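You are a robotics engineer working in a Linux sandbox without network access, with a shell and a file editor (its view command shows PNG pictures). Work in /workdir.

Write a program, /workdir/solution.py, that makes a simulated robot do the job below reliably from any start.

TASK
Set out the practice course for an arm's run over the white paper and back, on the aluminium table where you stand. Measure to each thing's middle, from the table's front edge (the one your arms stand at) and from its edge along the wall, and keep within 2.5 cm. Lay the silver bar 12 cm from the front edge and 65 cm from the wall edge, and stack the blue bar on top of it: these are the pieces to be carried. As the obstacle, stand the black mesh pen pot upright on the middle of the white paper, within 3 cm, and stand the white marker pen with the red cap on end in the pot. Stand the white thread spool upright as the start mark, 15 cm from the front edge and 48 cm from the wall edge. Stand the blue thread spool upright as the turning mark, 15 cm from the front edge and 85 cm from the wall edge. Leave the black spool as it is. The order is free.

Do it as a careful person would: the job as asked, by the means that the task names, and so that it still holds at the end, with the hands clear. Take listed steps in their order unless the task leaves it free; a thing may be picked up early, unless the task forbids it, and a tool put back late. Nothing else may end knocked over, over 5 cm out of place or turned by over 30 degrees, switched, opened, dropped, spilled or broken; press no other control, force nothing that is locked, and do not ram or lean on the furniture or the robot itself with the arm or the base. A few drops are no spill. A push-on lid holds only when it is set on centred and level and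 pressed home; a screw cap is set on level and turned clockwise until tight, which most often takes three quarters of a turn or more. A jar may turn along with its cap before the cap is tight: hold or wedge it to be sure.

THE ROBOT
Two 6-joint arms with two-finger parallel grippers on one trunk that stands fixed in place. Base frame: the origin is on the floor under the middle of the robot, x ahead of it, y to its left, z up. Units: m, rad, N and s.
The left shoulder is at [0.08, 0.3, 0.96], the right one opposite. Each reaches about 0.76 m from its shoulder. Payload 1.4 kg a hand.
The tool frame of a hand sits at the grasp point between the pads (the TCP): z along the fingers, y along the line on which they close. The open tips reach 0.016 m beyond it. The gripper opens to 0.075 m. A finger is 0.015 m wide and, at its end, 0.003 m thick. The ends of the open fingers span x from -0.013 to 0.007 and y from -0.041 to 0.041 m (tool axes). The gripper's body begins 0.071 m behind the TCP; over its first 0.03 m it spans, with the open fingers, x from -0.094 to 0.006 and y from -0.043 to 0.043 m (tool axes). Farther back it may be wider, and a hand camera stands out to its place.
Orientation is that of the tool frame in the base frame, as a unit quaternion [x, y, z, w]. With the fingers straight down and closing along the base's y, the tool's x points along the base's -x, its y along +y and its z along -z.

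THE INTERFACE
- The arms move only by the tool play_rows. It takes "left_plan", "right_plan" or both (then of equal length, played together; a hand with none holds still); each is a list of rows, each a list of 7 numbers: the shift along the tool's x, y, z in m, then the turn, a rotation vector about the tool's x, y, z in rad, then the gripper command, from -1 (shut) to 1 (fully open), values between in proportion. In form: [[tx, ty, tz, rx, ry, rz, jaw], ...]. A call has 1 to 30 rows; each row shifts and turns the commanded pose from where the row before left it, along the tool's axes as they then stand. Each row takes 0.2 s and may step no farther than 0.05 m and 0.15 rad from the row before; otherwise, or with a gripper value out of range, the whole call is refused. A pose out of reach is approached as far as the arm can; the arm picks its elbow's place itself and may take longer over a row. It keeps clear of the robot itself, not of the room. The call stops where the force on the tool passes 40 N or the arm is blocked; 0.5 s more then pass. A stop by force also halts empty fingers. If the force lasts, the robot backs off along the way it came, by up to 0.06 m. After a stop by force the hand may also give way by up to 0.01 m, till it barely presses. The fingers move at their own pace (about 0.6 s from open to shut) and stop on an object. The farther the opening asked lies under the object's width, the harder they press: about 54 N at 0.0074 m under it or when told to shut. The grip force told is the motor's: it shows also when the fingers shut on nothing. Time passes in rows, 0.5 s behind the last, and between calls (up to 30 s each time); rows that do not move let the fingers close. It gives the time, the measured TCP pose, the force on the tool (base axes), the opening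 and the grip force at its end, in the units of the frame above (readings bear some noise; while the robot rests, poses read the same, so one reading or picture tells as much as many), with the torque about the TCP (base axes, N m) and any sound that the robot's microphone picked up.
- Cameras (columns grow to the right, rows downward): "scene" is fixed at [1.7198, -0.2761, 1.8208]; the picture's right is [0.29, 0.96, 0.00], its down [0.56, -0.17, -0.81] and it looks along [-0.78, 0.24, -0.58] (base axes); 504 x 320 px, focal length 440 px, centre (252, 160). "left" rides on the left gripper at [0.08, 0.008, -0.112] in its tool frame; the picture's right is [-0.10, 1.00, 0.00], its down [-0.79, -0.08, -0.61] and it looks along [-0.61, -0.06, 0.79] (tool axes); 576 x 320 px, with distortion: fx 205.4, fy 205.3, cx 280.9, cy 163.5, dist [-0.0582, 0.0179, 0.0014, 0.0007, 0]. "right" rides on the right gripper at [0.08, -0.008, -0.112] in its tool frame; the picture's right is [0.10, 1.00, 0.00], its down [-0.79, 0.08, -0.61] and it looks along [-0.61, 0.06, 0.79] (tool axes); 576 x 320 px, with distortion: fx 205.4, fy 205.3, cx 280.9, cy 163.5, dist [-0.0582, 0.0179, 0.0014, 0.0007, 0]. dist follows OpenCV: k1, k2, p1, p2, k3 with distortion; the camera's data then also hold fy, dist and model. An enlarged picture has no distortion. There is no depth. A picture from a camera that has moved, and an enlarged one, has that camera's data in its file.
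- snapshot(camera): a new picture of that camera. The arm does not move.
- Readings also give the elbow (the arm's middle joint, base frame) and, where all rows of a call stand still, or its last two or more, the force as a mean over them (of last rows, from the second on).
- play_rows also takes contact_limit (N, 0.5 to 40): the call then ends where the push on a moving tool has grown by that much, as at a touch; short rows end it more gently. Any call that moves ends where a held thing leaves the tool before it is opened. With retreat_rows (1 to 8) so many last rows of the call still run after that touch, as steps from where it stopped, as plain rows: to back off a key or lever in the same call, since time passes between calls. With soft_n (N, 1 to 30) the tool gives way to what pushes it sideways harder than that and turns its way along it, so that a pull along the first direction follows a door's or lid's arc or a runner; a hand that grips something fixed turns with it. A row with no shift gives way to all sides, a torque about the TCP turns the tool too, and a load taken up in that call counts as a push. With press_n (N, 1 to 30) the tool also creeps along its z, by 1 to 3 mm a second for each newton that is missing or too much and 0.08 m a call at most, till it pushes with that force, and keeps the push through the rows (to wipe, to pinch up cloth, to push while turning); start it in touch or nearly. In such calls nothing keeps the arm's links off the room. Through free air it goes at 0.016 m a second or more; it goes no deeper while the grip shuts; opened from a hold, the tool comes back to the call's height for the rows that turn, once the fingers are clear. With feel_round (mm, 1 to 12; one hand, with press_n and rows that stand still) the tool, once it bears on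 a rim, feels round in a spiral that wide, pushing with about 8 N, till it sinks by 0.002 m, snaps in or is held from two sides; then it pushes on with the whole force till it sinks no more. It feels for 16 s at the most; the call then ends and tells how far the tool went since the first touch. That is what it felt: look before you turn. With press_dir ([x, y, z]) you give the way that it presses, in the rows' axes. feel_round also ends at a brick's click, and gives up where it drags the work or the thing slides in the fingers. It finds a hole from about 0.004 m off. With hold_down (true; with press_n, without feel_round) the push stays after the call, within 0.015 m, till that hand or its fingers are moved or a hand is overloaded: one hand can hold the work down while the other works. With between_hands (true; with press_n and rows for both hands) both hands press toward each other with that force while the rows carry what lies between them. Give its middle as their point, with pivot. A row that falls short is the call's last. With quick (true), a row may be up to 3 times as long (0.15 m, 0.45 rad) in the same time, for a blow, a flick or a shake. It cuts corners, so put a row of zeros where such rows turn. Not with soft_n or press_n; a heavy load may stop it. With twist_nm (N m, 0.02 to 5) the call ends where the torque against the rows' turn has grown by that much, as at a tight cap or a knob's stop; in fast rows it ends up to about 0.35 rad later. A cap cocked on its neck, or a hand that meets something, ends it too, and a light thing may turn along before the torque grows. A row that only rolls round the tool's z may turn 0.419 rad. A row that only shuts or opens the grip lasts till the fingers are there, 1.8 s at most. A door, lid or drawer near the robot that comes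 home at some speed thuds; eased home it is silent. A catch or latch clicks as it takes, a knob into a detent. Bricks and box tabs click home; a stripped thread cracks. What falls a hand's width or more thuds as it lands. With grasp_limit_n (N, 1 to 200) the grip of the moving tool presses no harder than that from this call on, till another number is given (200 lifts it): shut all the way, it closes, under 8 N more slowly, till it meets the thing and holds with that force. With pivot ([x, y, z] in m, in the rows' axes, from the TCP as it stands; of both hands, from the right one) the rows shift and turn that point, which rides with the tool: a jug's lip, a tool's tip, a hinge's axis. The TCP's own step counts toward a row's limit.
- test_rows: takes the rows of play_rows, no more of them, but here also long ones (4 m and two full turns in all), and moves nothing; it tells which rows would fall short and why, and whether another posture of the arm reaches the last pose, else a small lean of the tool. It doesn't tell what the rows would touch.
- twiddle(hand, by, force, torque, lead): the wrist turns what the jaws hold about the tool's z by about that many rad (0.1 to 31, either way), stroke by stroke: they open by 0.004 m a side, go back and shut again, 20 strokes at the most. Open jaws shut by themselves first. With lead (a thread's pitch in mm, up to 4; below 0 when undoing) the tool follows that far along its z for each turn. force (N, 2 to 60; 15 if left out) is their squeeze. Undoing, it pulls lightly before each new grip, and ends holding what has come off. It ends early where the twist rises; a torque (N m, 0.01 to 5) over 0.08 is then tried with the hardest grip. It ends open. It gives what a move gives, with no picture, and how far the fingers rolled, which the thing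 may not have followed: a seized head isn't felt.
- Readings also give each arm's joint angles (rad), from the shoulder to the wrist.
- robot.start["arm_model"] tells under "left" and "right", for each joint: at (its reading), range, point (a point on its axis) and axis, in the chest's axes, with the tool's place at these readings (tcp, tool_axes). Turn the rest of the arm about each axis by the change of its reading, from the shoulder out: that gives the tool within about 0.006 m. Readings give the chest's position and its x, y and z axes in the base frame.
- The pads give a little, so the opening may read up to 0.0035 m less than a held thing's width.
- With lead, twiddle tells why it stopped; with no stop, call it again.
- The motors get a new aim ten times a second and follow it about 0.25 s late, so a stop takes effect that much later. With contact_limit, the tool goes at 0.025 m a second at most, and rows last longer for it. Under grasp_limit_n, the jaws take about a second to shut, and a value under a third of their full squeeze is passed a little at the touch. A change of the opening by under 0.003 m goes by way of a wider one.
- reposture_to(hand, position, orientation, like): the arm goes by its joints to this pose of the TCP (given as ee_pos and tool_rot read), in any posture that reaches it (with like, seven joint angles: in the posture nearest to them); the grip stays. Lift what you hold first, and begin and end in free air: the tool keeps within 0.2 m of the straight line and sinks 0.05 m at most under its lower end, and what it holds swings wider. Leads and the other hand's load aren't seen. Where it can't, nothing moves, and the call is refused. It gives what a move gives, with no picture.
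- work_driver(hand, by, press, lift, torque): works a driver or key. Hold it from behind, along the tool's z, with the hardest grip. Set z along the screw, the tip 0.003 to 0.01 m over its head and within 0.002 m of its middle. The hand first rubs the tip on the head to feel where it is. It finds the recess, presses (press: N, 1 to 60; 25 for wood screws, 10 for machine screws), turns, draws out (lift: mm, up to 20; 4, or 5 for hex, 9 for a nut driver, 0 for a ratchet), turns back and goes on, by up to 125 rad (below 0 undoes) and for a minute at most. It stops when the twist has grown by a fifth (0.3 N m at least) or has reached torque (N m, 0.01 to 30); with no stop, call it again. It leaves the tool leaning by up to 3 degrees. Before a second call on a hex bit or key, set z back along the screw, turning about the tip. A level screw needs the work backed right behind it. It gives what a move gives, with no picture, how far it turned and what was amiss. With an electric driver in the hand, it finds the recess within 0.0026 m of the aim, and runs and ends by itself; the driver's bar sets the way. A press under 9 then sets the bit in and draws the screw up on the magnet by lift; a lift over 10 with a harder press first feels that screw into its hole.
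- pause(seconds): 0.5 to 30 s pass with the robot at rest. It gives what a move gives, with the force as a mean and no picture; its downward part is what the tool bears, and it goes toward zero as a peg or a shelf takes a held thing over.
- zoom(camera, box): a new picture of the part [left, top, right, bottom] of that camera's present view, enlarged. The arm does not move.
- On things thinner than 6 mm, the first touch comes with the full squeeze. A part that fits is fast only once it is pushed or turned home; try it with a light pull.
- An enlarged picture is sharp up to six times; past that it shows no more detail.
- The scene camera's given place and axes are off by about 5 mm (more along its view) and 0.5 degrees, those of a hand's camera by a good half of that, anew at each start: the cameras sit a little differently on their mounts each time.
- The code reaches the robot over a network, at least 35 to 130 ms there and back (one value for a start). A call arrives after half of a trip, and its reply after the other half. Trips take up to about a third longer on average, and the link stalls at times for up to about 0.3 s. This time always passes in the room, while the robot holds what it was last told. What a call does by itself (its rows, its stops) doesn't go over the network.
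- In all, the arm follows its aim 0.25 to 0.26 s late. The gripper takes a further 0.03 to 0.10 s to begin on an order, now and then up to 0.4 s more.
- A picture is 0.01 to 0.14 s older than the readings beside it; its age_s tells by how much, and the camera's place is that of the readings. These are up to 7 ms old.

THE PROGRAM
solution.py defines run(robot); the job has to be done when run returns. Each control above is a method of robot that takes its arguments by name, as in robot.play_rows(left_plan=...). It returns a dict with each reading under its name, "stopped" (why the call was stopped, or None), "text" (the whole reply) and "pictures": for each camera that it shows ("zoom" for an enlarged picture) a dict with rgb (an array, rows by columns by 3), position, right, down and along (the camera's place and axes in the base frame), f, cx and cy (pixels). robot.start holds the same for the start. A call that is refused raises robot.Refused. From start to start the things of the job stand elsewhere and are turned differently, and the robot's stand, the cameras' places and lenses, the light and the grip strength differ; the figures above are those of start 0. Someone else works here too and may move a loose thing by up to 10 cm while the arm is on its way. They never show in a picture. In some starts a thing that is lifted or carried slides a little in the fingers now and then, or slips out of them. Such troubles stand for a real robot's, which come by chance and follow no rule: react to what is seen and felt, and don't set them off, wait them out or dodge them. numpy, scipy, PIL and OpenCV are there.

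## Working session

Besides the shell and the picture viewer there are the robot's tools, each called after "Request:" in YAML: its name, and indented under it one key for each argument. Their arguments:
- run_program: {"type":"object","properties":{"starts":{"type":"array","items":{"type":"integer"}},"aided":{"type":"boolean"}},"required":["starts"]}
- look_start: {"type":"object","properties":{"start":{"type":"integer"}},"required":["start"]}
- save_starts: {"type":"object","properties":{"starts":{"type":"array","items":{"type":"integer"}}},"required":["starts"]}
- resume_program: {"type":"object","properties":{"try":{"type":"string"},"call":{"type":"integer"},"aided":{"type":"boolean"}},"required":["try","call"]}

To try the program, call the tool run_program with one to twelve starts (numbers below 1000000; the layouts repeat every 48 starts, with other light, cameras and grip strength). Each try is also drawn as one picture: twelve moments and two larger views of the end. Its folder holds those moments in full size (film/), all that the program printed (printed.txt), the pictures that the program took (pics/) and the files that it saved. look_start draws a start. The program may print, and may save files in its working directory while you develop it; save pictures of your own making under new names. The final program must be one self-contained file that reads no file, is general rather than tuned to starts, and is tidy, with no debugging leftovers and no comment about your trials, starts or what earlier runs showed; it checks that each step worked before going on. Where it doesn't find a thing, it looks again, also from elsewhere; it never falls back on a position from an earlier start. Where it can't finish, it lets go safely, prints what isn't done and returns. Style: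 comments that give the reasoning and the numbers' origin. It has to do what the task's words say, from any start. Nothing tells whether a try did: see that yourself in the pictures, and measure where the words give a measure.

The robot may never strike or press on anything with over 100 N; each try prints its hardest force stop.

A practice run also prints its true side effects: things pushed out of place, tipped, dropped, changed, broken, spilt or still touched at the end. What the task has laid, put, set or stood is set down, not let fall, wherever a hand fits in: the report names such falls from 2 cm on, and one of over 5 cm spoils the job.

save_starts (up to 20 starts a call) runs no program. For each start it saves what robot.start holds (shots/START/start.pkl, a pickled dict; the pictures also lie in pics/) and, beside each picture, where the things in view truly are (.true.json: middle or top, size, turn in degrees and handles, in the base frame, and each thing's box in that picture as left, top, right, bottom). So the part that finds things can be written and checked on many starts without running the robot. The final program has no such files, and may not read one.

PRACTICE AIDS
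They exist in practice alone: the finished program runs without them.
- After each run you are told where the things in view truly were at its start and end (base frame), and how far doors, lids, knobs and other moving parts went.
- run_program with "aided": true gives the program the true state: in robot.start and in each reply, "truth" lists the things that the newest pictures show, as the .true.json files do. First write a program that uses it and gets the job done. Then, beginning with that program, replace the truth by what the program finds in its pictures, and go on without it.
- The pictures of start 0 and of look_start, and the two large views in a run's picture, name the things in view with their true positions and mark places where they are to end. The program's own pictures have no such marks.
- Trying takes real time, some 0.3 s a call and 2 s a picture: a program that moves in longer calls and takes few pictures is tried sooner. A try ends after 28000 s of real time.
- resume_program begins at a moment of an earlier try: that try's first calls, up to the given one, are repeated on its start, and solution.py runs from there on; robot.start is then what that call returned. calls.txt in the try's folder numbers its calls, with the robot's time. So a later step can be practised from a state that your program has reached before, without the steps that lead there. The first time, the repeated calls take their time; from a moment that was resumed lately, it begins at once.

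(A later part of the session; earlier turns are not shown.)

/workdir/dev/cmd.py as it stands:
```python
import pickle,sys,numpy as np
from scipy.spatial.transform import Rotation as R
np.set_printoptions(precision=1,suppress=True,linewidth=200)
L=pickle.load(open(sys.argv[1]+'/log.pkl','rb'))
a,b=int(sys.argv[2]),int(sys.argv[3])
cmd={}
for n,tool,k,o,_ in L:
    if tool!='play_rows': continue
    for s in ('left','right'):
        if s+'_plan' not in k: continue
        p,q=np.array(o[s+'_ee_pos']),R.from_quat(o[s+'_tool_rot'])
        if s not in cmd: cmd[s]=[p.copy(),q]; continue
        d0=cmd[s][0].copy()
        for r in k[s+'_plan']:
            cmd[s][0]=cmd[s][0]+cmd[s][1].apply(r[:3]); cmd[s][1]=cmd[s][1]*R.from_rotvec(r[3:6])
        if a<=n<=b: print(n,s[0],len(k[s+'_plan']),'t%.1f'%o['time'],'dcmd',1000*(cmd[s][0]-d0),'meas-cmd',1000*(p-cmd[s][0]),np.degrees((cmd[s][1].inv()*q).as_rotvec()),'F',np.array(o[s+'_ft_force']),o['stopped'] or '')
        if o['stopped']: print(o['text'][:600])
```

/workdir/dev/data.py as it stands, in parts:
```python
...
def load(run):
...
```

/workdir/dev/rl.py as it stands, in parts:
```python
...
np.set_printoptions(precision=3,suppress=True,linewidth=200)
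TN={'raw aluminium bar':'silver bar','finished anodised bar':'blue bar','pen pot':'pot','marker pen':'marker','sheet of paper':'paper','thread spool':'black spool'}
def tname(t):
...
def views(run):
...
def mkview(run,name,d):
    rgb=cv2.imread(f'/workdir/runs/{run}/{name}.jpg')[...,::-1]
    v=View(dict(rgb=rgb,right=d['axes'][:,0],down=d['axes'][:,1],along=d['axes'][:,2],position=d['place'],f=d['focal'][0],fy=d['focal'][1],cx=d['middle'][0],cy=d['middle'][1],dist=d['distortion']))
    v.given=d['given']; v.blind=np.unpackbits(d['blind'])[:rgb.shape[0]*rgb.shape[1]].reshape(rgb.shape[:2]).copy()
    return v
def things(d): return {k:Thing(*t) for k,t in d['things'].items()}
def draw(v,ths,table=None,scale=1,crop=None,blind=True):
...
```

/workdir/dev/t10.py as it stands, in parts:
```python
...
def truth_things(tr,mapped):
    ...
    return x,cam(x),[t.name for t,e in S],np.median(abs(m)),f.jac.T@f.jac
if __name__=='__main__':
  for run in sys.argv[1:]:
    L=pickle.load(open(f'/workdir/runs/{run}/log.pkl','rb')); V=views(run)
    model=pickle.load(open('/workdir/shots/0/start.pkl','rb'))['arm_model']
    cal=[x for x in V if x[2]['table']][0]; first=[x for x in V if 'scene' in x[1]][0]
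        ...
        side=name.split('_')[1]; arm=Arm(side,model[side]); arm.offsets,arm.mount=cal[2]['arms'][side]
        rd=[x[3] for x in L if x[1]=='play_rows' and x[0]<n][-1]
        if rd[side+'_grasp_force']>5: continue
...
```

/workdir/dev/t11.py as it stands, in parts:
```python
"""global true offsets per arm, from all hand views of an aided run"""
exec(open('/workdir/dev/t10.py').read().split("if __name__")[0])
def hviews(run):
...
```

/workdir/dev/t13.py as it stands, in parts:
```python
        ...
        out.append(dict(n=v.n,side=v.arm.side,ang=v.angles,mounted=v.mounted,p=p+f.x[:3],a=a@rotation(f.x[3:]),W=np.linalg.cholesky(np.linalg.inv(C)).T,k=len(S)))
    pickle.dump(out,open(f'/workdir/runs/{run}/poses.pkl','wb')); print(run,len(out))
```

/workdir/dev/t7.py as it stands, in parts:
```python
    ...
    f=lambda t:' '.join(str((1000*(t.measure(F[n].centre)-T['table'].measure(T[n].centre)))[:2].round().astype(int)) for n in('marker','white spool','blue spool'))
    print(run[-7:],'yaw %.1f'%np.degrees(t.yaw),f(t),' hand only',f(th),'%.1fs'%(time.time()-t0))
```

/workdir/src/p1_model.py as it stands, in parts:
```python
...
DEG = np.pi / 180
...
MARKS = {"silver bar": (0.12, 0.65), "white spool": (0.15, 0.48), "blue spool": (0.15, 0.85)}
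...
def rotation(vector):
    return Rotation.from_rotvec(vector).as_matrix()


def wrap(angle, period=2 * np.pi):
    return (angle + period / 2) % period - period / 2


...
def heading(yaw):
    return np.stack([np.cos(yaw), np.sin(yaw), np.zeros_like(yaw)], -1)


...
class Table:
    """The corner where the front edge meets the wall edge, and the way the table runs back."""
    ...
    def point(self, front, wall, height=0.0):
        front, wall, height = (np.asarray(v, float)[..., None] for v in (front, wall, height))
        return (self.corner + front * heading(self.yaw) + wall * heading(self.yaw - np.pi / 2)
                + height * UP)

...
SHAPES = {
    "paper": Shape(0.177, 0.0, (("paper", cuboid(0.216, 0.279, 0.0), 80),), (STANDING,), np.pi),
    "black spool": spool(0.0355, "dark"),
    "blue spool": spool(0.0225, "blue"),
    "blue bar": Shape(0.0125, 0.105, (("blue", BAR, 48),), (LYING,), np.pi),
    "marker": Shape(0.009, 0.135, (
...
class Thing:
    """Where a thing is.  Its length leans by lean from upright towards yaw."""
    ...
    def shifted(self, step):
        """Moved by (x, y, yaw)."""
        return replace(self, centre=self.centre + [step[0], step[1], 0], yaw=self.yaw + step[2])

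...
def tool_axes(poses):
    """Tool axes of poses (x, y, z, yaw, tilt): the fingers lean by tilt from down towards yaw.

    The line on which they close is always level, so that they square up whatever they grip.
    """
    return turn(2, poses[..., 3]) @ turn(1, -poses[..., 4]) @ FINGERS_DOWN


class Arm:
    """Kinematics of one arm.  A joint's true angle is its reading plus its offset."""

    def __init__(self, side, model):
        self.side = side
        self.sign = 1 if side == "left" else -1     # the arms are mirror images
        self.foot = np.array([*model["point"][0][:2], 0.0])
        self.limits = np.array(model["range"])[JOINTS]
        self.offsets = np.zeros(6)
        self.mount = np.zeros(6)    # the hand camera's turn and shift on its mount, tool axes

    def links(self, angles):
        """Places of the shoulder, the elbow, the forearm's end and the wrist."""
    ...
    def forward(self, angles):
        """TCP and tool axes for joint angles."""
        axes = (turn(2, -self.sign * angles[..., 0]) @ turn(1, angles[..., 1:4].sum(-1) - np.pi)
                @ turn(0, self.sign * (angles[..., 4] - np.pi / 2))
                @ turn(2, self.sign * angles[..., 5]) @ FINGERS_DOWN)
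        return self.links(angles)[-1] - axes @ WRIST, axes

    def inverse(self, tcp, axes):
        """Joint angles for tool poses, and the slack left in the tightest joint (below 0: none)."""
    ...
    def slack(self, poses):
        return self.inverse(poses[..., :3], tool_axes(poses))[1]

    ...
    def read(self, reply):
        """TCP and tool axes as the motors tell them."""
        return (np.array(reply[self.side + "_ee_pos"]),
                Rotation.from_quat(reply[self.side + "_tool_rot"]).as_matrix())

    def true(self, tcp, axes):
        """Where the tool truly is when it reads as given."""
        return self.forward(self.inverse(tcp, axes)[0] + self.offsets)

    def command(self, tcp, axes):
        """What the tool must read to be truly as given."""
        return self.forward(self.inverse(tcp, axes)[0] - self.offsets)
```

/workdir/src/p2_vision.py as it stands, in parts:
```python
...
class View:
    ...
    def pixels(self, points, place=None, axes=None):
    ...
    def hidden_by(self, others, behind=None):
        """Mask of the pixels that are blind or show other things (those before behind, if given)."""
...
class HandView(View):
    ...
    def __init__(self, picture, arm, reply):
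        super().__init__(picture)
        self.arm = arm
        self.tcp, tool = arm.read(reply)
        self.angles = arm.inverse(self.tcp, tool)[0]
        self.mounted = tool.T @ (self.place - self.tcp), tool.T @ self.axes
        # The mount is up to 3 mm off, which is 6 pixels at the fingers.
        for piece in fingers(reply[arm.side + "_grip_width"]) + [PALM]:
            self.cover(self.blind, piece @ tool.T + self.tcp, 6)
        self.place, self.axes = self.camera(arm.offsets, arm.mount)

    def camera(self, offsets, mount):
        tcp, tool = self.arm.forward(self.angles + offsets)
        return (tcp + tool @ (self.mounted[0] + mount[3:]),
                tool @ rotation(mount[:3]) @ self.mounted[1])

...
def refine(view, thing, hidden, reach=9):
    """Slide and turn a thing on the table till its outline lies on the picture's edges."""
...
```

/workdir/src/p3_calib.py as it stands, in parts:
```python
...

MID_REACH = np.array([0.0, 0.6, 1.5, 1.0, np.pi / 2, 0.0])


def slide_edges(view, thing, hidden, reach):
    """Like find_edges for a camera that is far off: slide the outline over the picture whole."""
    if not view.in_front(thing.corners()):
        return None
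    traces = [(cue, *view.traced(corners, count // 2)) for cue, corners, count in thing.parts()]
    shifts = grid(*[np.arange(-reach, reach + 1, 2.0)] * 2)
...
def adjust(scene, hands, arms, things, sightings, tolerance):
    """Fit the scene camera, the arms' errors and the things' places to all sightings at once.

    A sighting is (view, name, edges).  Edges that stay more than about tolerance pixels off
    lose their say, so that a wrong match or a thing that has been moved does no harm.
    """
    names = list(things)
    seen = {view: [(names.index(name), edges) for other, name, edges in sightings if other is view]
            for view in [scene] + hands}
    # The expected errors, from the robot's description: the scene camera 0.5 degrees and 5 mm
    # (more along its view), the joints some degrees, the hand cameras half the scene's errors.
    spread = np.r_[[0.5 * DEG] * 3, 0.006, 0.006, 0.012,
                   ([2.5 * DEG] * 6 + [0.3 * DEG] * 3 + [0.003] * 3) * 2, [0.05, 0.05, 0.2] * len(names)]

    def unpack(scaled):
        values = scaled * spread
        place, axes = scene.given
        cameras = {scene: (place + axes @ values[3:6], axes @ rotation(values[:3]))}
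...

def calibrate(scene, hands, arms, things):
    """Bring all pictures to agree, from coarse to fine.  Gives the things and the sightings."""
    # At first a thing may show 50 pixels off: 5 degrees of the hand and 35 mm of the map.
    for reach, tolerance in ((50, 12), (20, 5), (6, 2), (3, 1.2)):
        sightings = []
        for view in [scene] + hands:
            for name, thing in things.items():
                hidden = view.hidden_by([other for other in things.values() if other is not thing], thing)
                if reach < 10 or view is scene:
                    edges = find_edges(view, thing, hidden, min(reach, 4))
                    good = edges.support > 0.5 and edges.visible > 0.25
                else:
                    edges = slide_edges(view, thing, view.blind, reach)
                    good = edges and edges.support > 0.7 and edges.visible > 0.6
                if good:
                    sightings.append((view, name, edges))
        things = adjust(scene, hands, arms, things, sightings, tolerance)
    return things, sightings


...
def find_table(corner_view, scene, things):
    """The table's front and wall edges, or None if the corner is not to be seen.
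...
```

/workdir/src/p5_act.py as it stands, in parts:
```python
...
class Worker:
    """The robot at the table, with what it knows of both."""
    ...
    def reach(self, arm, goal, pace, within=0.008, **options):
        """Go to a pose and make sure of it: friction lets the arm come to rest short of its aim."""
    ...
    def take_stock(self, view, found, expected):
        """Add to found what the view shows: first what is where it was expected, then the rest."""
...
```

```bash
cd /workdir && cp -r src src_010 && python3 - <<'E'
import re
p='src/p1_model.py'; s=open(p).read()
s=s.replace('''    """Kinematics of one arm.  A joint's true angle is its reading plus its offset."""
''','''    """Kinematics of one arm, and its errors.

    A joint's true angle is its reading plus its offset, and the whole arm is off by shift.
    """
''')
s=s.replace('''        self.offsets = np.zeros(6)
        self.mount = np.zeros(6)    # the hand camera's turn and shift on its mount, tool axes
''','''        self.offsets = np.zeros(6)
        self.shift = np.zeros(3)
        self.mount = np.zeros(6)    # the hand camera's turn and shift on its mount, tool axes
''')
s=s.replace('''        return self.inverse(poses[..., :3], tool_axes(poses))[1]''','''        return self.inverse(poses[..., :3] - self.shift, tool_axes(poses))[1]''')
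s=s.replace('''        return self.forward(self.inverse(tcp, axes)[0] + self.offsets)
''','''        tcp, axes = self.forward(self.inverse(tcp, axes)[0] + self.offsets)
        return tcp + self.shift, axes
''')
s=s.replace('''self.forward(self.inverse(tcp, axes)[0] - self.offsets)''','''self.forward(self.inverse(tcp - self.shift, axes)[0] - self.offsets)''')
open(p,'w').write(s)
p='src/p2_vision.py'; s=open(p).read()
s=s.replace('''        self.place, self.axes = self.camera(arm.offsets, arm.mount)

    def camera(self, offsets, mount):
        tcp, tool = self.arm.forward(self.angles + offsets)
        return (tcp + tool @ (self.mounted[0] + mount[3:]),
''','''        self.place, self.axes = self.camera(arm.offsets, arm.shift, arm.mount)

    def camera(self, offsets, shift, mount):
        """The camera's place and axes, if the arm has these errors."""
        tcp, tool = self.arm.forward(self.angles + offsets)
        return (tcp + shift + tool @ (self.mounted[0] + mount[3:]),
''')
open(p,'w').write(s)
p='src/p3_calib.py'; s=open(p).read()
a=s.index("    # The expected errors, from"); b=s.index("def calibrate")
s=s[:a]+'''    spread = np.r_[SCENE_SPREAD, ARM_SPREAD, ARM_SPREAD, [0.05, 0.05, 0.2] * len(names)]

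    def unpack(scaled):
        values = scaled * spread
        place, axes = scene.given
        cameras = {scene: (place + axes @ values[3:6], axes @ rotation(values[:3]))}
        errors = {arm: np.split(row, [6, 9]) for arm, row in zip(arms, values[6:36].reshape(2, -1))}
        cameras.update({view: view.camera(*errors[view.arm]) for view in hands})
        return cameras, errors, [things[name].shifted(step)
                                 for name, step in zip(names, values[36:].reshape(-1, 3))]

    def residuals(scaled):
        cameras, errors, moved = unpack(scaled)
        frames = [(thing.axes.T, thing.centre) for thing in moved]
        misfits = []
        for view, found in seen.items():
            if found:
                points = np.vstack([edges.points @ frames[i][0] + frames[i][1] for i, edges in found])
                off = view.pixels(points, *cameras[view]) - np.vstack([e.pixels for _, e in found])
                misfits.append((off * np.vstack([e.normals for _, e in found])).sum(1))
        misfit = np.concatenate(misfits) / tolerance
        # However the joints are off, the fingertips are within 3 mm of their reading at mid reach.
        tips = [arm.forward(MID_REACH + errors[arm][0])[0] + errors[arm][1] - arm.forward(MID_REACH)[0]
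                for arm in arms]
        # Neighbouring edges share their errors, so each counts for less than one.
        return np.r_[0.3 * np.sign(misfit) * np.sqrt(np.log1p(misfit ** 2)),
                     np.ravel(tips) / 0.003, scaled]

    place, axes = scene.given
    start = np.r_[Rotation.from_matrix(axes.T @ scene.axes).as_rotvec(), (scene.place - place) @ axes,
                  np.ravel([np.r_[arm.offsets, arm.shift, arm.mount] for arm in arms]),
                  np.zeros(3 * len(names))]
    cameras, errors, moved = unpack(least_squares(residuals, start / spread, max_nfev=12).x)
    for view, (place, axes) in cameras.items():
        view.place, view.axes = place, axes
    for arm in arms:
        arm.offsets, arm.shift, arm.mount = errors[arm]
    return dict(zip(names, moved))


'''+s[b:]
s=s.replace('''MID_REACH = np.array([0.0, 0.6, 1.5, 1.0, np.pi / 2, 0.0])
''','''MID_REACH = np.array([0.0, 0.6, 1.5, 1.0, np.pi / 2, 0.0])

# The errors to be expected, after the robot's description.  The scene camera: 0.5 degrees and
# 5 mm, more along its view.  An arm: its joints (2 to 6 degrees in all, most of it in the
# wrist), its shift, and its camera on the mount, which is half as far off as the scene camera.
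SCENE_SPREAD = np.r_[[0.5 * DEG] * 3, 0.006, 0.006, 0.012]
ARM_SPREAD = np.r_[np.array([0.5, 0.6, 1.3, 2.0, 1.5, 2.5]) * DEG, [0.03] * 3, [0.3 * DEG] * 3, [0.003] * 3]
''')
open(p,'w').write(s)
E
cat > dev/t15.py <<'E'
"""replay calibration on logged views; compare with truth"""
exec(open('/workdir/dev/t10.py').read().split("if __name__")[0])
MODEL=pickle.load(open('/workdir/shots/0/start.pkl','rb'))['arm_model']
def handview(run,L,n,name,d,arms):
    side=name.split('_')[1]; arm=arms[side]
    rd=[x[3] for x in L if x[1]=='play_rows' and x[0]<n][-1]
    v=mkview(run,name,d); v.__class__=HandView; v.arm=arm; v.tcp,tool=arm.read(rd); v.angles=arm.inverse(v.tcp,tool)[0]
    v.mounted=tool.T@(d['given'][0]-v.tcp),tool.T@d['given'][1]; v.name=name; v.n=n
    v.place,v.axes=v.camera(arm.offsets,arm.shift,arm.mount); return v
def replay(run,cache=True):
    L=pickle.load(open(f'/workdir/runs/{run}/log.pkl','rb')); V=views(run)
    arms={s:Arm(s,MODEL[s]) for s in('left','right')}
    k=[i for i,x in enumerate(V) if 'scene' in x[1]][0]
    scene=mkview(run,V[k][1],V[k][2]); scene.place,scene.axes=scene.given
    f=f'/workdir/runs/{run}/recal.pkl'
    if cache and os.path.exists(f):
        c=pickle.load(open(f,'rb'))
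        for s,a in arms.items(): a.offsets,a.shift,a.mount=c['arms'][s]
        scene.place,scene.axes=c['scene']; th={k:Thing(*t) for k,t in c['things'].items()}
        hands=[handview(run,L,n,name,d,arms) for n,name,d,tr in V[:k]]
    else:
        hands=[handview(run,L,n,name,d,arms) for n,name,d,tr in V[:k]]
        w=Worker.__new__(Worker); w.table=None
        th,S=calibrate(scene,hands,list(arms.values()),w.take_stock(scene,{},{}))
        pickle.dump(dict(arms={s:(a.offsets,a.shift,a.mount) for s,a in arms.items()},scene=(scene.place,scene.axes),things={k:(t.name,t.centre,t.yaw,t.lean) for k,t in th.items()}),open(f,'wb'))
    return scene,hands,arms,th,V[k][3],V
if __name__=='__main__':
  for run in sys.argv[1:]:
    scene,hands,arms,th,tr,V=replay(run,False); T=truth_things(tr,th)
    e=np.array([th[n].centre-T[n].centre for n in th if n in T and n!='paper'])*1000; m=np.median(e,0)
    P=pickle.load(open(f'/workdir/runs/{run}/poses.pkl','rb')); E=[]
    for p in P:
        if p['n']>hands[-1].n and p['k']>=2:
            a=arms[p['side']]; tcp,tool=a.forward(p['ang']+a.offsets); c=tcp+a.shift+tool@(p['mounted'][0]+a.mount[3:]); R=tool@rotation(a.mount[:3])@p['mounted'][1]
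            E.append(1000*((tcp+a.shift)-(p['p']+p['a']@R.T@(tcp+a.shift-c)))-m)
    E=np.array(E)
    tb=find_table(hands[0],scene,th); top=tr['table']['top']; c=np.array([top[0]-.5095,top[1]+.598,.85])
    pts=Table(c,0.).point(*np.array(list(MARKS.values())).T)
    te=(tb.point(*np.array(list(MARKS.values())).T)-pts)*1000-m if tb else np.nan*m[None]
    print(run[4:],'map',m[:2].round(0),'scatter',abs(e-m).max().round(1),'tcp-map rms',np.sqrt((E**2).mean(0)).round(1),'max',abs(E).max(0).round(0),'marks',te[:,:2].mean(0).round(0),'yaw %.1f'%np.degrees(tb.yaw))
E
export OMP_NUM_THREADS=1; cd dev; (python3 t15.py 010_start{0,1,2,3,4,6} > /tmp/a & python3 t15.py 010_start{7,8,9,10,11,12} > /tmp/b; wait); cat /tmp/a /tmp/b
```

```text
start0 map [1. 0.] scatter 3.1 tcp-map rms [1.2 0.8 1.6] max [2. 1. 2.] marks [-2.  2.] yaw 0.2
start1 map [ 1. -1.] scatter 12.1 tcp-map rms [1.7 0.7 2.5] max [3. 1. 5.] marks [-5.  5.] yaw 0.3
start2 map [-2. -0.] scatter 2.2 tcp-map rms [2.6 2.1 2. ] max [7. 5. 4.] marks [-3. -1.] yaw 0.2
start3 map [-2.  0.] scatter 2.0 tcp-map rms [2.7 0.3 2.3] max [5. 1. 4.] marks [-5.  6.] yaw 0.0
start4 map [0. 1.] scatter 3.2 tcp-map rms [1.3 0.6 3.4] max [1. 1. 7.] marks [-5.  5.] yaw 0.0
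start6 map [-0.  1.] scatter 2.9 tcp-map rms [3.  1.3 3.5] max [5. 2. 5.] marks [-3.  2.] yaw 0.3
start7 map [ 0. -0.] scatter 11.3 tcp-map rms [2.6 0.7 2.7] max [5. 1. 4.] marks [-4.  7.] yaw -0.2
start8 map [-4.  2.] scatter 2.0 tcp-map rms [0.6 2.9 2. ] max [1. 3. 2.] marks [-3.  3.] yaw 0.3
start9 map [-2.  1.] scatter 13.9 tcp-map rms [3.  0.9 2.3] max [5. 1. 4.] marks [-4.  6.] yaw 0.4
start10 map [1. 0.] scatter 11.6 tcp-map rms [1.6 1.8 3. ] max [3. 3. 6.] marks [-4.  4.] yaw -0.1
start11 map [-0.  0.] scatter 3.1 tcp-map rms [2.6 0.8 2.2] max [4. 1. 3.] marks [-6.  2.] yaw 0.2
start12 map [-1. -0.] scatter 1.4 tcp-map rms [2.  1.2 1.6] max [5. 2. 4.] marks [-4.  4.] yaw 0.1
```

```bash
cd /workdir/dev && export OMP_NUM_THREADS=1 && cat > t16.py <<'E'
exec(open('/workdir/dev/t15.py').read().split("if __name__=='__main__':\n  for run")[0])
for run in sys.argv[1:]:
    scene,hands,arms,th,tr,V=replay(run); T=truth_things(tr,th)
    print(run[4:],' '.join(f"{n[:7]}{(1000*(th[n].centre-T[n].centre))[:2].round(0)}"+(f"{np.degrees(wrap(th[n].yaw-T[n].yaw,np.pi)):.0f}" if th[n].lying or n=='paper' else '')+('LYING' if th[n].lean!=T[n].lean else '') for n in th if n in T),[n for n in SHAPES if n not in th])
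E
python3 t16.py 010_start{0,1,2,3,4,6,7,8,9,10,11,12}; grep -n "marker" ../runs/010_start2/dbg.txt | head -20
```

```text
start0 paper[1. 1.]0 black s[-0.  2.] blue sp[ 2. -2.] blue ba[-0.  4.]1 marker[1. 0.]-0 white s[ 1. -0.] pot[2. 0.] silver [1. 1.]0 []
start1 paper[ 1. -1.]0 black s[-6. 11.]27LYING blue sp[ 2. -2.] blue ba[ 1. -0.]-0 marker[ 2. -1.]-0 white s[ 1. -2.] pot[ 2. -2.] silver [ 1. -1.]-1 []
start2 paper[-2.  0.]0 black s[-2.  0.] blue sp[-0. -2.] blue ba[-2.  2.]1 marker[-1.  0.]-0 white s[-2. -1.] pot[-1. -1.] silver [-2. -0.]0 []
start3 paper[-1.  0.]0 black s[-1.  2.] blue sp[-2. -1.] blue ba[-1.  2.]-0 marker[-3.  1.]-1 white s[-2.  0.] pot[-2. -0.] silver [-2.  0.]-1 []
start4 paper[0. 0.]0 black s[1. 4.] blue sp[-0. -2.] blue ba[0. 4.]0 marker[0. 4.]-0 white s[-1. -0.] pot[ 1. -1.] silver [0. 1.]-0 []
start6 paper[-0.  1.]0 black s[-1.  2.] blue sp[ 0. -2.] blue ba[-0.  3.]1 marker[1. 2.]-0 white s[-0.  0.] pot[0. 1.] silver [-0.  1.]0 []
start7 paper[0. 0.]-0 black s[-11.   6.]73LYING blue sp[-1. -2.] blue ba[2. 1.]-0 marker[1. 0.]-1 white s[-1. -0.] pot[ 0. -1.] silver [ 1. -0.]-1 []
start8 paper[-4.  2.]0 black s[-5.  2.] blue sp[-2.  1.] blue ba[-4.  4.]0 marker[-4.  1.]0 white s[-3.  2.] pot[-2.  1.] silver [-4.  2.]-1 []
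start9 paper[-2.  1.]0 black s[-16.   6.]76LYING blue sp[-1. -1.] blue ba[-2.  2.]0 marker[-4.  2.]-0 white s[-1. -0.] pot[-1.  1.] silver [-2.  1.]-1 []
start10 paper[ 2. -0.]-0 black s[-0. 12.]18LYING blue sp[ 1. -0.] blue ba[4. 1.]0 marker[1. 2.]0 white s[1. 0.] pot[ 2. -1.] silver [ 2. -1.]-1 []
start11 paper[-1.  1.]0 black s[-1.  2.] blue sp[ 0. -1.] blue ba[0. 3.]0 marker[-0.  0.]-1 white s[-0.  0.] pot[-0. -1.] silver [-1.  1.]-1 []
start12 paper[-1. -0.]0 black s[-1. -0.] blue sp[-1. -2.] blue ba[-1.  1.]0 marker[-1. -1.]-1 white s[-1. -0.] pot[-0. -1.] silver [-1. -0.]0 []
15:#35 MAP 15s paper(0.360,0.637) black s(0.289,0.246) blue sp(0.217,0.995) blue ba(0.295,0.380,34) marker(0.096,0.629,-128) white s(0.138,0.758) pot(0.253,0.890) silver (0.367,0.643,-178) 
16:#35 MOVE 0s left marker(0.096,0.629,-128) -> marker(0.090,0.540,-45) tilt 5/5 way 1 h3
39:#74 MAP 0s paper(0.360,0.637) black s(0.288,0.245) blue sp(0.216,0.994) blue ba(0.295,0.381,33) marker(0.086,0.543,-45) white s(0.138,0.758) pot(0.253,0.890) silver (0.367,0.643,-178) 
65:#116 MAP 3s paper(0.352,0.635) black s(0.288,0.245) blue sp(0.216,0.993) blue ba(0.295,0.381,33) marker(0.086,0.543,-45) white s(0.138,0.758) pot(0.253,0.890) silver (0.121,0.656,180) 
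89:#156 MAP 0s paper(0.352,0.635) black s(0.288,0.245) blue sp(0.216,0.993) blue ba(0.123,0.660,179,top) marker(0.086,0.543,-45) white s(0.138,0.758) pot(0.253,0.890) silver (0.121,0.656,180) 
116:#199 MAP 0s paper(0.352,0.635) black s(0.288,0.245) blue sp(0.216,0.994) blue ba(0.123,0.660,179,top) marker(0.086,0.543,-45) white s(0.150,0.481) pot(0.253,0.890) silver (0.121,0.656,180) 
144:#243 MAP 0s paper(0.352,0.635) black s(0.288,0.245) blue sp(0.216,0.994) blue ba(0.123,0.660,179,top) marker(0.086,0.543,-45) white s(0.150,0.481) pot(0.245,0.869) silver (0.121,0.656,180) 
170:#285 MAP 0s paper(0.335,0.628) black s(0.288,0.245) blue sp(0.216,0.994) blue ba(0.123,0.660,179,top) marker(0.086,0.543,-45) white s(0.150,0.481) pot(0.346,0.623) silver (0.121,0.656,180) 
197:#328 MAP 0s paper(0.335,0.628) black s(0.288,0.245) blue sp(0.150,0.850) blue ba(0.123,0.660,179,top) marker(0.086,0.543,-45) white s(0.150,0.481) pot(0.346,0.623) silver (0.121,0.656,180) 
198:#328 MOVE 0s left marker(0.086,0.543,-45) -> marker(0.346,0.623,lean0) tilt 15/95 way 2 h23
224:#371 MAP 4s black s(0.288,0.245) blue sp(0.150,0.850) blue ba(0.123,0.660,179,top) white s(0.149,0.481) silver (0.121,0.656,180) paper(0.264,0.607) marker(0.243,0.541,109) pot(0.275,0.602) 
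246:#409 MAP 3s black s(0.288,0.245) blue sp(0.150,0.850) blue ba(0.124,0.660,179,top) white s(0.088,0.267) pot(0.275,0.602) silver (0.121,0.656,180) paper(0.264,0.607) marker(-0.003,0.224,87) 
247:#409 MOVE 0s left marker(-0.003,0.224,87) -> marker(0.275,0.602,lean0) tilt 10/90 way 3 h23
249:Trying again: no longer where it was: marker
255:#434 MAP 2s black s(0.289,0.245) blue sp(0.150,0.850) blue ba(0.124,0.660,179,top) marker(-0.003,0.225,87) white s(0.088,0.267) pot(0.275,0.602) silver (0.121,0.656,180) paper(0.264,0.607) 
283:#483 MAP 6s black s(0.288,0.245) blue sp(0.150,0.850) blue ba(0.124,0.660,179,top) white s(0.155,0.479) pot(0.275,0.602) silver (0.121,0.656,180) paper(0.264,0.607) marker(0.601,0.613,177) 
284:Not in place: marker
```

```bash
cd /workdir/dev && export OMP_NUM_THREADS=1 && cat > t17.py <<'E'
exec(open('/workdir/dev/t15.py').read().split("if __name__=='__main__':\n  for run")[0])
ims=[]
for run in sys.argv[1:]:
    scene,hands,arms,th,tr,V=replay(run); T=truth_things(tr,th)
    t=T['black spool']
    for k,x in (('true',t),('map',th['black spool'])):
        f,e=refine(scene,x,scene.hidden_by([o for o in th.values() if o.name!=x.name],x)); print(run,k,'%.2f %.2f'%(e.support,e.visible))
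    ims.append(np.vstack([cv2.resize(draw(scene,x,None,2,(t.centre,130)),(260,260)) for x in ([],[t],[th['black spool']])]))
cv2.imwrite('/tmp/x.png',np.hstack(ims))
E
python3 t17.py 010_start{1,7,9,10,2}
```

```text
010_start1 true 0.70 1.00
010_start1 map 0.90 1.00
010_start7 true 0.54 1.00
010_start7 map 0.75 1.00
010_start9 true 0.68 1.00
010_start9 map 0.86 1.00
010_start10 true 0.60 1.00
010_start10 map 0.90 1.00
010_start2 true 0.85 1.00
010_start2 map 0.78 1.00
```

View /tmp/x.png

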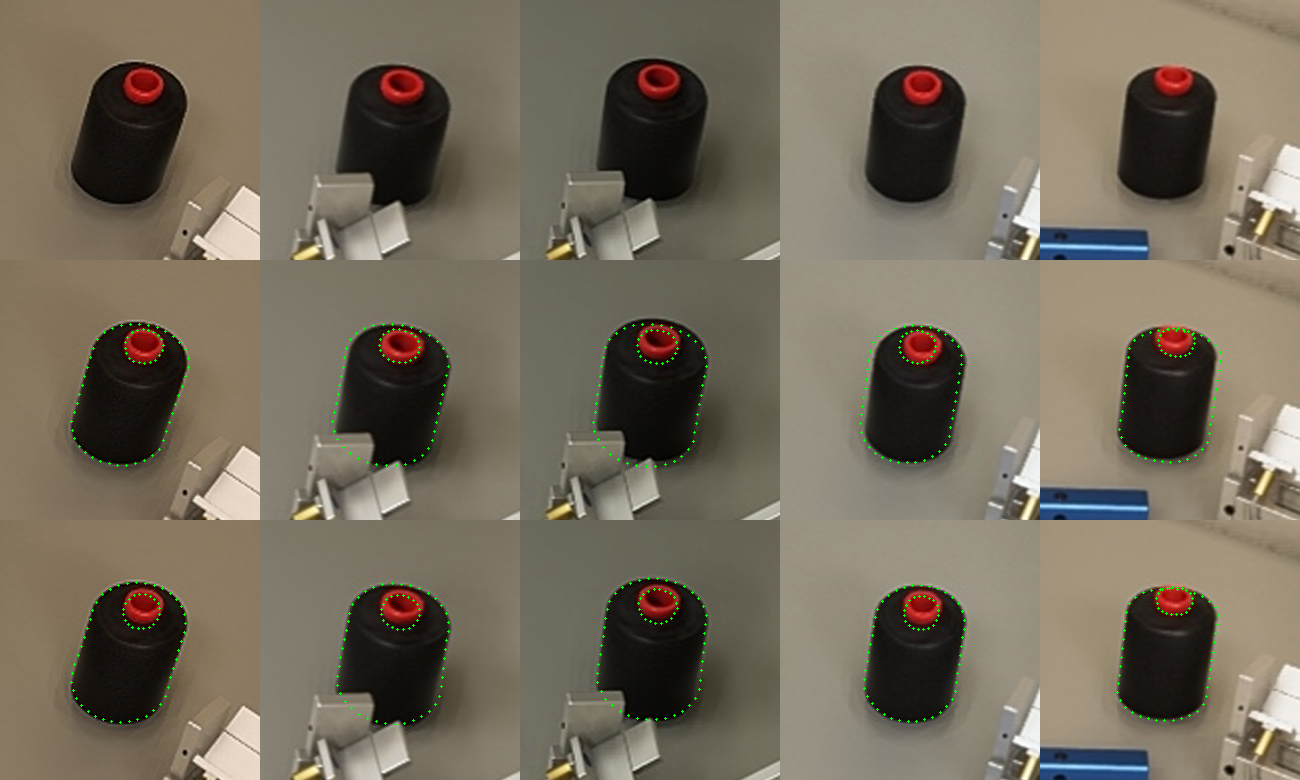

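```bash
cd /workdir/dev && python3 - <<'E'
import json,glob,collections
S=collections.defaultdict(set)
for f in glob.glob('../shots/*/pics/*.true.json'):
    d=json.load(open(f)); d=d if isinstance(d,list) else d.get('things',d)
    for t in d: S[t['name']].add(tuple(t.get('size',())))
for k,v in S.items(): print(k,sorted(v)[:6],len(v))
E
sed -n 198,224p ../runs/010_start2/dbg.txt | cut -c1-190; python3 cmd.py ../runs/010_start2 345 362
```

```text
raw aluminium bar [(0.025, 0.105, 0.025)] 1
aluminium table top [(1.196, 1.019)] 1
finished anodised bar [(0.025, 0.105, 0.025)] 1
pen pot [(0.08, 0.08, 0.098)] 1
sheet of paper [()] 1
marker pen [(0.135, 0.02, 0.018)] 1
part-used thread spool [(0.045, 0.045, 0.09), (0.057, 0.057, 0.09)] 2
computer plug [(0.034, 0.036, 0.045)] 1
thread spool [(0.071, 0.071, 0.09)] 1
main switch [()] 1
power lead [()] 1
keyboard lead [()] 1
#328 MOVE 0s left marker(0.086,0.543,-45) -> marker(0.346,0.623,lean0) tilt 15/95 way 2 h23
  #329 l go [0.475 0.16  0.944] y-45 t15 err(ahead,side,up)[-2.2  1.6  4.2] [0.7 0.5] F[-6.1  1.7 -1.6] w49.9 g0  
  #339 aim corr [1.2 1.2 0. ] -0.4
  #340 l go [0.481 0.157 0.899] y-45 t15 err(ahead,side,up)[2.3 0.7 5.2] [-0.2  0.4] F[0.9 0.6 2.4] w49.9 g0  
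  #341 l go [0.481 0.157 0.899] y-45 t15 err(ahead,side,up)[ 0.1 -1.1 -2. ] [-0.2 -0.1] F[0.4 0.6 2.2] w49.9 g0  
  #342 l go [0.483 0.155 0.869] y-45 t15 err(ahead,side,up)[0.7 0.6 2. ] [-0.3  0.2] F[0.3 0.3 1.4] w49.9 g0  
  #343 l fingers 0.000 -> w19.0 grip 57.7 z0.8713 F[0.3 0.  2. ]
  #344 PEEK gripped off(ahead,side,up) [-4.3  0.4 -1.9] {'yaw': -44.0, 'tilt': 0, 'foot_top_z': [0.85, 0.868]}
  #345 l go [0.482 0.153 0.897] y-45 t15 err(ahead,side,up)[ -4.1  -0.8 -13.8] [-0.2 -1.6] F[-1.8  0.9 -2.6] w19.0 g58  
  #346 l go [0.482 0.153 0.897] y-45 t15 err(ahead,side,up)[-0.  -0.6 -2.6] [-0.3 -0.2] F[ 0.4  0.9 -1.9] w19.0 g59  
  #347 l go [0.679 0.079 1.102] y-19 t85 err(ahead,side,up)[-4.9  1.8 14. ] [0.1 0.7] F[-1.2  0.8  0.1] w18.8 g57  
  #348 l go [0.679 0.079 1.102] y-19 t85 err(ahead,side,up)[ 0.8  0.4 -0.6] [-0.  0.] F[-5.7  3.  -1.7] w18.8 g58  
  #349 l go [0.703 0.111 1.102] y-16 t95 err(ahead,side,up)[ 1.1 -4.7  7.6] [0.1 0.5] F[ 4.6 -1.6  1.8] w18.8 g58  
  #350 l go [0.703 0.111 1.102] y-16 t95 err(ahead,side,up)[0.3 0.3 1. ] [0.2 0.5] F[ 0.1 -0.2  2.1] w18.8 g58  
  #351 PEEK above off(ahead,side,up) [-3.7  1.7 -1. ] {'yaw': -14.0, 'tilt': 80, 'foot_top_z': [0.979, 1.115]}
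  #352 l go [0.703 0.111 0.972] y-16 t95 err(ahead,side,up)[1.8 0.4 6.9] [-0.2  0.9] F[-0.8 -0.3  2.7] w18.8 g58  CL
  #353 l go [0.703 0.111 0.972] y-16 t95 err(ahead,side,up)[1.1 0.3 6.6] [0.  1.1] F[ 0.3 -0.2  1.4] w18.8 g58  CL
  #354 l go [0.703 0.111 0.972] y-16 t95 err(ahead,side,up)[0.4 0.6 6.5] [-0.2  1.4] F[-0.7  0.6  2.6] w18.8 g58  CL
  #355 l go [0.703 0.111 0.972] y-16 t95 err(ahead,side,up)[ 0.2 -0.5  6.1] [-0.2  1.4] F[-1.1  0.2  3.5] w18.8 g58  CL
  #356 PEEK lowered off(ahead,side,up) [-4.   4.7 -1.2] {'yaw': -14.0, 'tilt': 81, 'foot_top_z': [0.854, 0.99]}
  #357 l fingers 0.050 -> w50.0 grip 0.1 z0.9625 F[1.9 0.  0.1]
  #358 l go [0.65  0.127 1.014] y-16 t93 err(ahead,side,up)[  1.6  -1.5 -20.6] [-0.2 -2.1] F[ 3.3 -2.  -0.7] w50.0 g0  
  #359 l go [0.65  0.127 1.014] y-16 t93 err(ahead,side,up)[-0.2  0.5 -3.4] [ 0.3 -0.7] F[ 4.1 -0.2 -2.2] w50.0 g0  
  #360 l go [0.65  0.128 1.04 ] y-16 t93 err(ahead,side,up)[-2.2  0.2 -4.5] [-0.1 -0.3] F[-0.5 -0.1 -1.8] w50.0 g0  
  #361 l go [0.168 0.468 1.03 ] y57 t15 err(ahead,side,up)[-1.6 -0.8  1.6] [0.  0.4] F[-0.3 -3.1 -3.2] w50.0 g0  
  #362 l fingers 0.075 -> w74.7 grip 0.0 z1.0316 F[-0.8 -2.3 -2.8]
#371 MAP 4s black s(0.288,0.245) blue sp(0.150,0.850) blue ba(0.123,0.660,179,top) white s(0.149,0.481) silver (0.121,0.656,180) paper(0.264,0.607) marker(0.243,0.541,109) pot(0.275,0.602) 
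time: 252.2
left_ee_pos: [0.1642, 0.4663, 1.0348]
left_tool_rot: [-0.48, 0.869, 0.067, 0.097]
left_ft_force: [0.1, 0.0, 0.1]
left_ft_torque: [0.01, -0.03, -0.02]
left_grip_width: 0.0744
left_grasp_force: 0.1
left_joint angles: [-0.991, -0.309, 0.0, 1.85, 1.363, 1.597, 0.014]
left_elbow: [0.0255, 0.2511, 1.2107]
right_ee_pos: [0.5845, -0.0913, 0.9687]
right_tool_rot: [-0.155, 0.938, 0.044, 0.307]
right_ft_force: [-4.1, -1.5, -3.0]
right_ft_torque: [0.0, 0.0, 0.02]
right_grip_width: 0.0045
right_grasp_force: 57.8
right_joint angles: [0.389, 0.808, 0.0, 0.817, 0.887, 1.62, 0.045]
right_elbow: [0.
time: 254.0
left_ee_pos: [0.164, 0.4664, 1.0348]
left_tool_rot: [-0.48, 0.869, 0.067, 0.097]
left_ft_force: [1.6, -0.7, -0.5]
left_ft_torque: [0.03, 0.0, 0.01]
left_grip_width: 0.0744
left_grasp_force: 0.0
left_joint angles: [-0.991, -0.309, 0.0, 1.85, 1.363, 1.597, 0.012]
left_elbow: [0.0255, 0.2511, 1.2107]
right_ee_pos: [0.5874, -0.0894, 0.9484]
right_tool_rot: [-0.155, 0.937, 0.045, 0.309]
right_ft_force: [-8.3, -4.1, -4.9]
right_ft_torque: [0.02, -0.05, 0.01]
right_grip_width: 0.0044
right_grasp_force: 57.7
right_joint angles: [0.391, 0.806, 0.0, 0.902, 0.799, 1.618, 0.047]
right_elbow: [
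time: 255.6
left_ee_pos: [0.1641, 0.4663, 1.0348]
left_tool_rot: [-0.48, 0.869, 0.067, 0.097]
left_ft_force: [-0.8, 0.2, 0.1]
left_ft_torque: [0.0, 0.0, 0.01]
left_grip_width: 0.0744
left_grasp_force: 0.2
left_joint angles: [-0.991, -0.309, 0.0, 1.85, 1.363, 1.597, 0.012]
left_elbow: [0.0255, 0.2511, 1.2107]
right_ee_pos: [0.5858, -0.0916, 0.9481]
right_tool_rot: [-0.155, 0.938, 0.045, 0.307]
right_ft_force: [-6.8, -2.8, -2.6]
right_ft_torque: [0.03, -0.07, -0.03]
right_grip_width: 0.0044
right_grasp_force: 57.8
right_joint angles: [0.387, 0.796, 0.0, 0.92, 0.796, 1.618, 0.045]
right_elbow: [0
time: 256.8
left_ee_pos: [0.164, 0.4664, 1.0348]
left_tool_rot: [-0.48, 0.869, 0.067, 0.097]
left_ft_force: [0.6, 0.3, 0.0]
left_ft_torque: [-0.03, 0.0, 0.03]
left_grip_width: 0.0744
left_grasp_force: 0.0
left_joint angles: [-0.991, -0.309, 0.0, 1.85, 1.363, 1.597, 0.012]
left_elbow: [0.0255, 0.2511, 1.2107]
right_ee_pos: [0.587, -0.0893, 0.9489]
right_tool_rot: [-0.156, 0.935, 0.048, 0.315]
right_ft_force: [3.5, 0.8, 1.7]
right_ft_torque: [-0.05, 0.13, -0.05]
right_grip_width: 0.0044
right_grasp_force: 57.8
right_joint angles: [0.389, 0.784, 0.0, 0.948, 0.764, 1.616, 0.045]
right_elbow: [0.24
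345 l 3 t368.2 dcmd [-1.4 -1.  26.3] meas-cmd [-0.9  4.8 -2.9] [-0.5  0.8 -0.1] F [-1.8  0.9 -2.6] 
346 l 2 t369.2 dcmd [ 3.5 -2.1 13.7] meas-cmd [-1.2  4.2 -5.5] [-0.4  0.9  0.2] F [ 0.4  0.9 -1.9] 
347 l 27 t375.3 dcmd [202.3 -71.7 201.8] meas-cmd [-4.1  3.6  6.1] [-0.1 -0.1  0.8] F [-1.2  0.8  0.1] 
348 l 2 t376.3 dcmd [  3.9  -3.4 -14.1] meas-cmd [-3.2  3.9  5.5] [-0.1 -0.1  0.8] F [-5.7  3.  -1.7] 
349 l 5 t378.1 dcmd [24.6 31.9 -0.5] meas-cmd [-3.4 -0.9 13.6] [-0.1 -0.6  0.7] F [ 4.6 -1.6  1.8] 
350 l 2 t379.1 dcmd [ 0.2  4.8 -7.6] meas-cmd [-2.9 -0.7 14.6] [-0.2 -1.1  0.6] F [ 0.1 -0.2  2.1] 
352 l 28 t386.3 dcmd [  -3.5   -0.7 -132. ] meas-cmd [ 1.9 -0.2 21.4] [ 0.  -2.   0.7] F [-0.8 -0.3  2.7] 
353 l 3 t387.5 dcmd [-2.2  0.1 -6.8] meas-cmd [ 3.4 -0.3 27.9] [-0.  -3.1  0.7] F [ 0.3 -0.2  1.4] 
354 l 3 t388.7 dcmd [-1.7  0.1 -6.5] meas-cmd [ 4.5  0.1 34.3] [ 0.2 -4.5  0.7] F [-0.7  0.6  2.6] 
355 l 3 t389.9 dcmd [-1.2 -0.3 -6.4] meas-cmd [ 5.3 -0.6 40.3] [ 0.4 -5.9  0.6] F [-1.1  0.2  3.5] 
357 l 2 t391.2 dcmd [0. 0. 0.] meas-cmd [ 4.3  1.7 25.2] [ 0.  -2.8  0.5] F [1.9 0.  0.1] 
358 l 9 t393.7 dcmd [-48.7  14.4  55.3] meas-cmd [2.4 0.1 1.9] [ 0.2 -0.7  0.6] F [ 3.3 -2.  -0.7] 
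359 l 4 t395.1 dcmd [-0.5  1.9 20.8] meas-cmd [ 1.8  0.5 -1.5] [-0.1 -0.1  0.6] F [ 4.1 -0.2 -2.2] 
360 l 3 t396.3 dcmd [ 0.1  0.3 29.8] meas-cmd [-0.3  1.1 -5.9] [-0.   0.3  0.6] F [-0.5 -0.1 -1.8] 
361 l 23 t401.5 dcmd [-490.3  334.9    2.4] meas-cmd [-0.6 -0.9  0.3] [ 0.3 -0.9 -0.1] F [-0.3 -3.1 -3.2] 
362 l 2 t402.8 dcmd [0. 0. 0.] meas-cmd [-0.7 -0.8  0.3] [ 0.2 -0.8 -0.1] F [-0.8 -2.3 -2.8] 
```

```bash
cd /workdir && grep -l test_rows dev/* runs/*/calls.txt 2>/dev/null | head -3; cat > dev/exp4.py <<'E'

def run(robot):
    import pickle
    arm=Arm('left',robot.start['arm_model']['left']); p0,a0=arm.read(robot.start); rng=np.random.default_rng(0); out=[]
    while len(out)<500:
        b=rng.uniform(-1.0,.7); r=rng.uniform(.22,.72)
        pose=np.r_[arm.foot[:2]+r*heading(b)[:2],rng.choice([.87,.9,.96,1.04]),b+rng.uniform(-2.2,2.2),rng.uniform(-35,100)*DEG]
        q,s=arm.inverse(pose[:3],tool_axes(pose))
        if s<-.08 or (s>.25 and abs(q[4]-np.pi/2)<.5): continue
        row=np.r_[(pose[:3]-p0)@a0,Rotation.from_matrix(a0.T@tool_axes(pose)).as_rotvec(),1].tolist()
        try: o=robot.test_rows(left_plan=[row]); t=o['text']
        except robot.Refused as e: t='REFUSED '+str(e)
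        out.append((pose,q,s,t))
    pickle.dump(out,open('t.pkl','wb')); print({k:v for k,v in o.items() if k!='pictures'})
E
cat src/p1_model.py dev/exp4.py > solution.py
```

```text
dev/exp1.py
runs/004_start0/calls.txt
```

Request:
run_program:
  starts: [0]
  aided: true

```text
start 0: the program ran to its end; ended at 22 s after 500 calls; force stops 0; side effects: none; picture: runs/011_start0/film.png
truly, at the start (base frame, m): raw aluminium bar middle [0.712, 0.091, 0.863], turned -88.0 degrees; aluminium table top top [0.871, 0.146, 0.85], turned -90.0 degrees; finished anodised bar middle [0.688, 0.397, 0.862], turned 64.0 degrees; pen pot middle [0.743, -0.13, 0.899], turned 177.0 degrees; sheet of paper middle [0.718, 0.102, 0.85]; marker pen middle [0.501, 0.274, 0.859], turned -155.0 degrees; part-used thread spool middle [0.464, -0.03, 0.895], turned 70.0 degrees; part-used thread spool middle [0.479, -0.347, 0.895], turned 0.0 degrees; computer plug middle [0.43, -0.55, 0.838], turned -90.0 degrees; thread spool middle [0.647, 0.495, 0.895], turned -90.0 degrees; power lead middle [0.636, -0.551, 0.836]
truly, at the end (base frame, m): raw aluminium bar middle [0.712, 0.091, 0.863], turned -88.0 degrees; aluminium table top top [0.871, 0.146, 0.85], turned -90.0 degrees; finished anodised bar middle [0.688, 0.397, 0.862], turned 64.0 degrees; pen pot middle [0.743, -0.13, 0.899], turned 177.0 degrees; sheet of paper middle [0.718, 0.102, 0.85]; marker pen middle [0.501, 0.274, 0.859], turned -155.0 degrees; part-used thread spool middle [0.464, -0.03, 0.895], turned 70.0 degrees; part-used thread spool middle [0.479, -0.347, 0.895], turned 0.0 degrees; computer plug middle [0.43, -0.55, 0.838], turned -90.0 degrees; thread spool middle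 [0.647, 0.495, 0.895], turned -90.0 degrees; power lead middle [0.636, -0.551, 0.836]
{'stopped': None, 'text': 'every row is in reach', 'every row is in reach': '', 'truth': [{'name': 'raw aluminium bar', 'centre': [0.712, 0.091, 0.863], 'size': [0.025, 0.105, 0.025], 'yaw': -88.0, 'tilt': 0, 'foot_top_z': [0.85, 0.875]}, {'name': 'aluminium table top', 'top': [0.871, 0.146, 0.85], 'size': [1.196, 1.019], 'yaw': -90.0}, {'name': 'finished anodised bar', 'centre': [0.688, 0.397, 0.862], 'size': [0.025, 0.105, 0.025], 'yaw': 64.0, 'tilt': 0, 'foot_top_z': [0.85, 0.875]}, {'name': 'pen pot', 'centre': [0.743, -0.13, 0.899], 'size': [0.08, 0.08, 0.098], 'yaw': 177.0, 'tilt': 0, 'foot_top_z': [0.85, 0.948]}, {'name': 'sheet of paper', 'centre': [0.718, 0.102, 0.85], 'corners': [[0.825, -0.038, 0.85], [0.827, 0.241, 0.85], [0.611, 0.242, 0.85], [0.609, -0.037, 0.85]], 'top_z': 0.85}, {'name': 'marker pen', 'centre': [0.501, 0.274, 0.859], 'size': [0.135, 0.02, 0.018], 'yaw': -155.0, 'tilt': 0, 'foot_top_z': [0.85, 0.868]}, {'name': 'part-used thread spool', 'centre': [0.464, -0.03, 0.895], 'size': [0.057, 0.057, 0.09], 'yaw': 70.0, 'tilt': 0, 'foot_top_z': [0.85, 0.94]}, {'name': 'part-used thread spool', 'centre': [0.479, -0.347, 0.895], 'size': [0.045, 0.045, 0.09], 'yaw': 0.0, 'tilt': 0, 'foot_top_z': [0.85, 0.94]}, {'name': 'computer plug', 'centre': [0.43, -0.55, 0.838], 'size': [0.034, 0.036, 0.045], 'yaw': -90.0, 'tilt': 0, 'foot_top_z': [0.815, 0.86]}, {'name': 'thread spool', 'centre': [0.647, 0.495, 0.895], 'size': [0.071, 0.071, 0.09], 'yaw': -90.0, 'tilt': 0, 'foot_top_z': [0.85, 0.94]}, {'name': 'power lead', 'centre': [0.636, -0.551, 0.836], 'corners': [[0.75, -0.585, 0.81], [0.545, -0.479, 0.805], [0.461, -0.55, 0.849], [0.745, -0.613, 0.838]], 'top_z': 0.95}]}
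```

```bash
cd /workdir && python3 - <<'E'
import pickle,numpy as np,re,collections
np.set_printoptions(precision=2,suppress=True,linewidth=200)
D=pickle.load(open('runs/011_start0/t.pkl','rb'))
C=collections.Counter((re.sub(r'-?[\d.]+','#',t)[:230],s>0) for p,q,s,t in D)
for k,v in C.most_common(12): print(v,k)
print()
bad=[(p,q,s,t) for p,q,s,t in D if s>0 and 'every row' not in t]
for p,q,s,t in bad[:40]: print(q,'%.2f'%s,'z%.2f'%p[2],t[:110].replace('\n',' '))
E
```

```text
417 ('every row is in reach', np.True_)
48 ('every row is in reach', np.False_)
27 ('left hand would fall short: row # (row #: joint # at its end (# is at the shoulder); short by # m and # rad; no clear posture reaches the last pose from here; it does with the tool turned by [#, #, #] rad about the base axes)', np.False_)
4 ("left hand would fall short: row # (row #: the arm would meet the robot's body; short by # m and # rad; no clear posture reaches the last pose from here; it does with the tool turned by [#, #, #] rad about the base axes)", np.True_)
3 ("left hand would fall short: row # (row #: the arm would meet the robot's body; short by # m and # rad; no clear posture reaches the last pose from here; it does with the tool turned by [#, #, #] rad about the base axes)", np.False_)
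1 ('left hand would fall short: row # (row #: joint #, # at its end (# is at the shoulder); short by # m and # rad; no clear posture reaches the last pose from here; it does with the tool turned by [#, #, #] rad about the base axes)', np.False_)

[-0.97 -0.84  3.03  0.04  1.08 -0.35] 0.02 z0.87 left hand would fall short: row 1 (row 1: the arm would meet the robot's body; short by 0.023 m and 0.122 rad;
[ 1.   -0.56  2.82  0.18  1.94  0.4 ] 0.24 z0.87 left hand would fall short: row 1 (row 1: the arm would meet the robot's body; short by 0.005 m and 0.017 rad;
[1.27 0.14 2.41 0.04 2.55 0.94] 0.17 z0.87 left hand would fall short: row 1 (row 1: the arm would meet the robot's body; short by 0.039 m and 0.14 rad; 
[ 0.68 -0.86  3.03  0.02  1.87  0.21] 0.02 z0.87 left hand would fall short: row 1 (row 1: the arm would meet the robot's body; short by 0.007 m and 0.035 rad;
```

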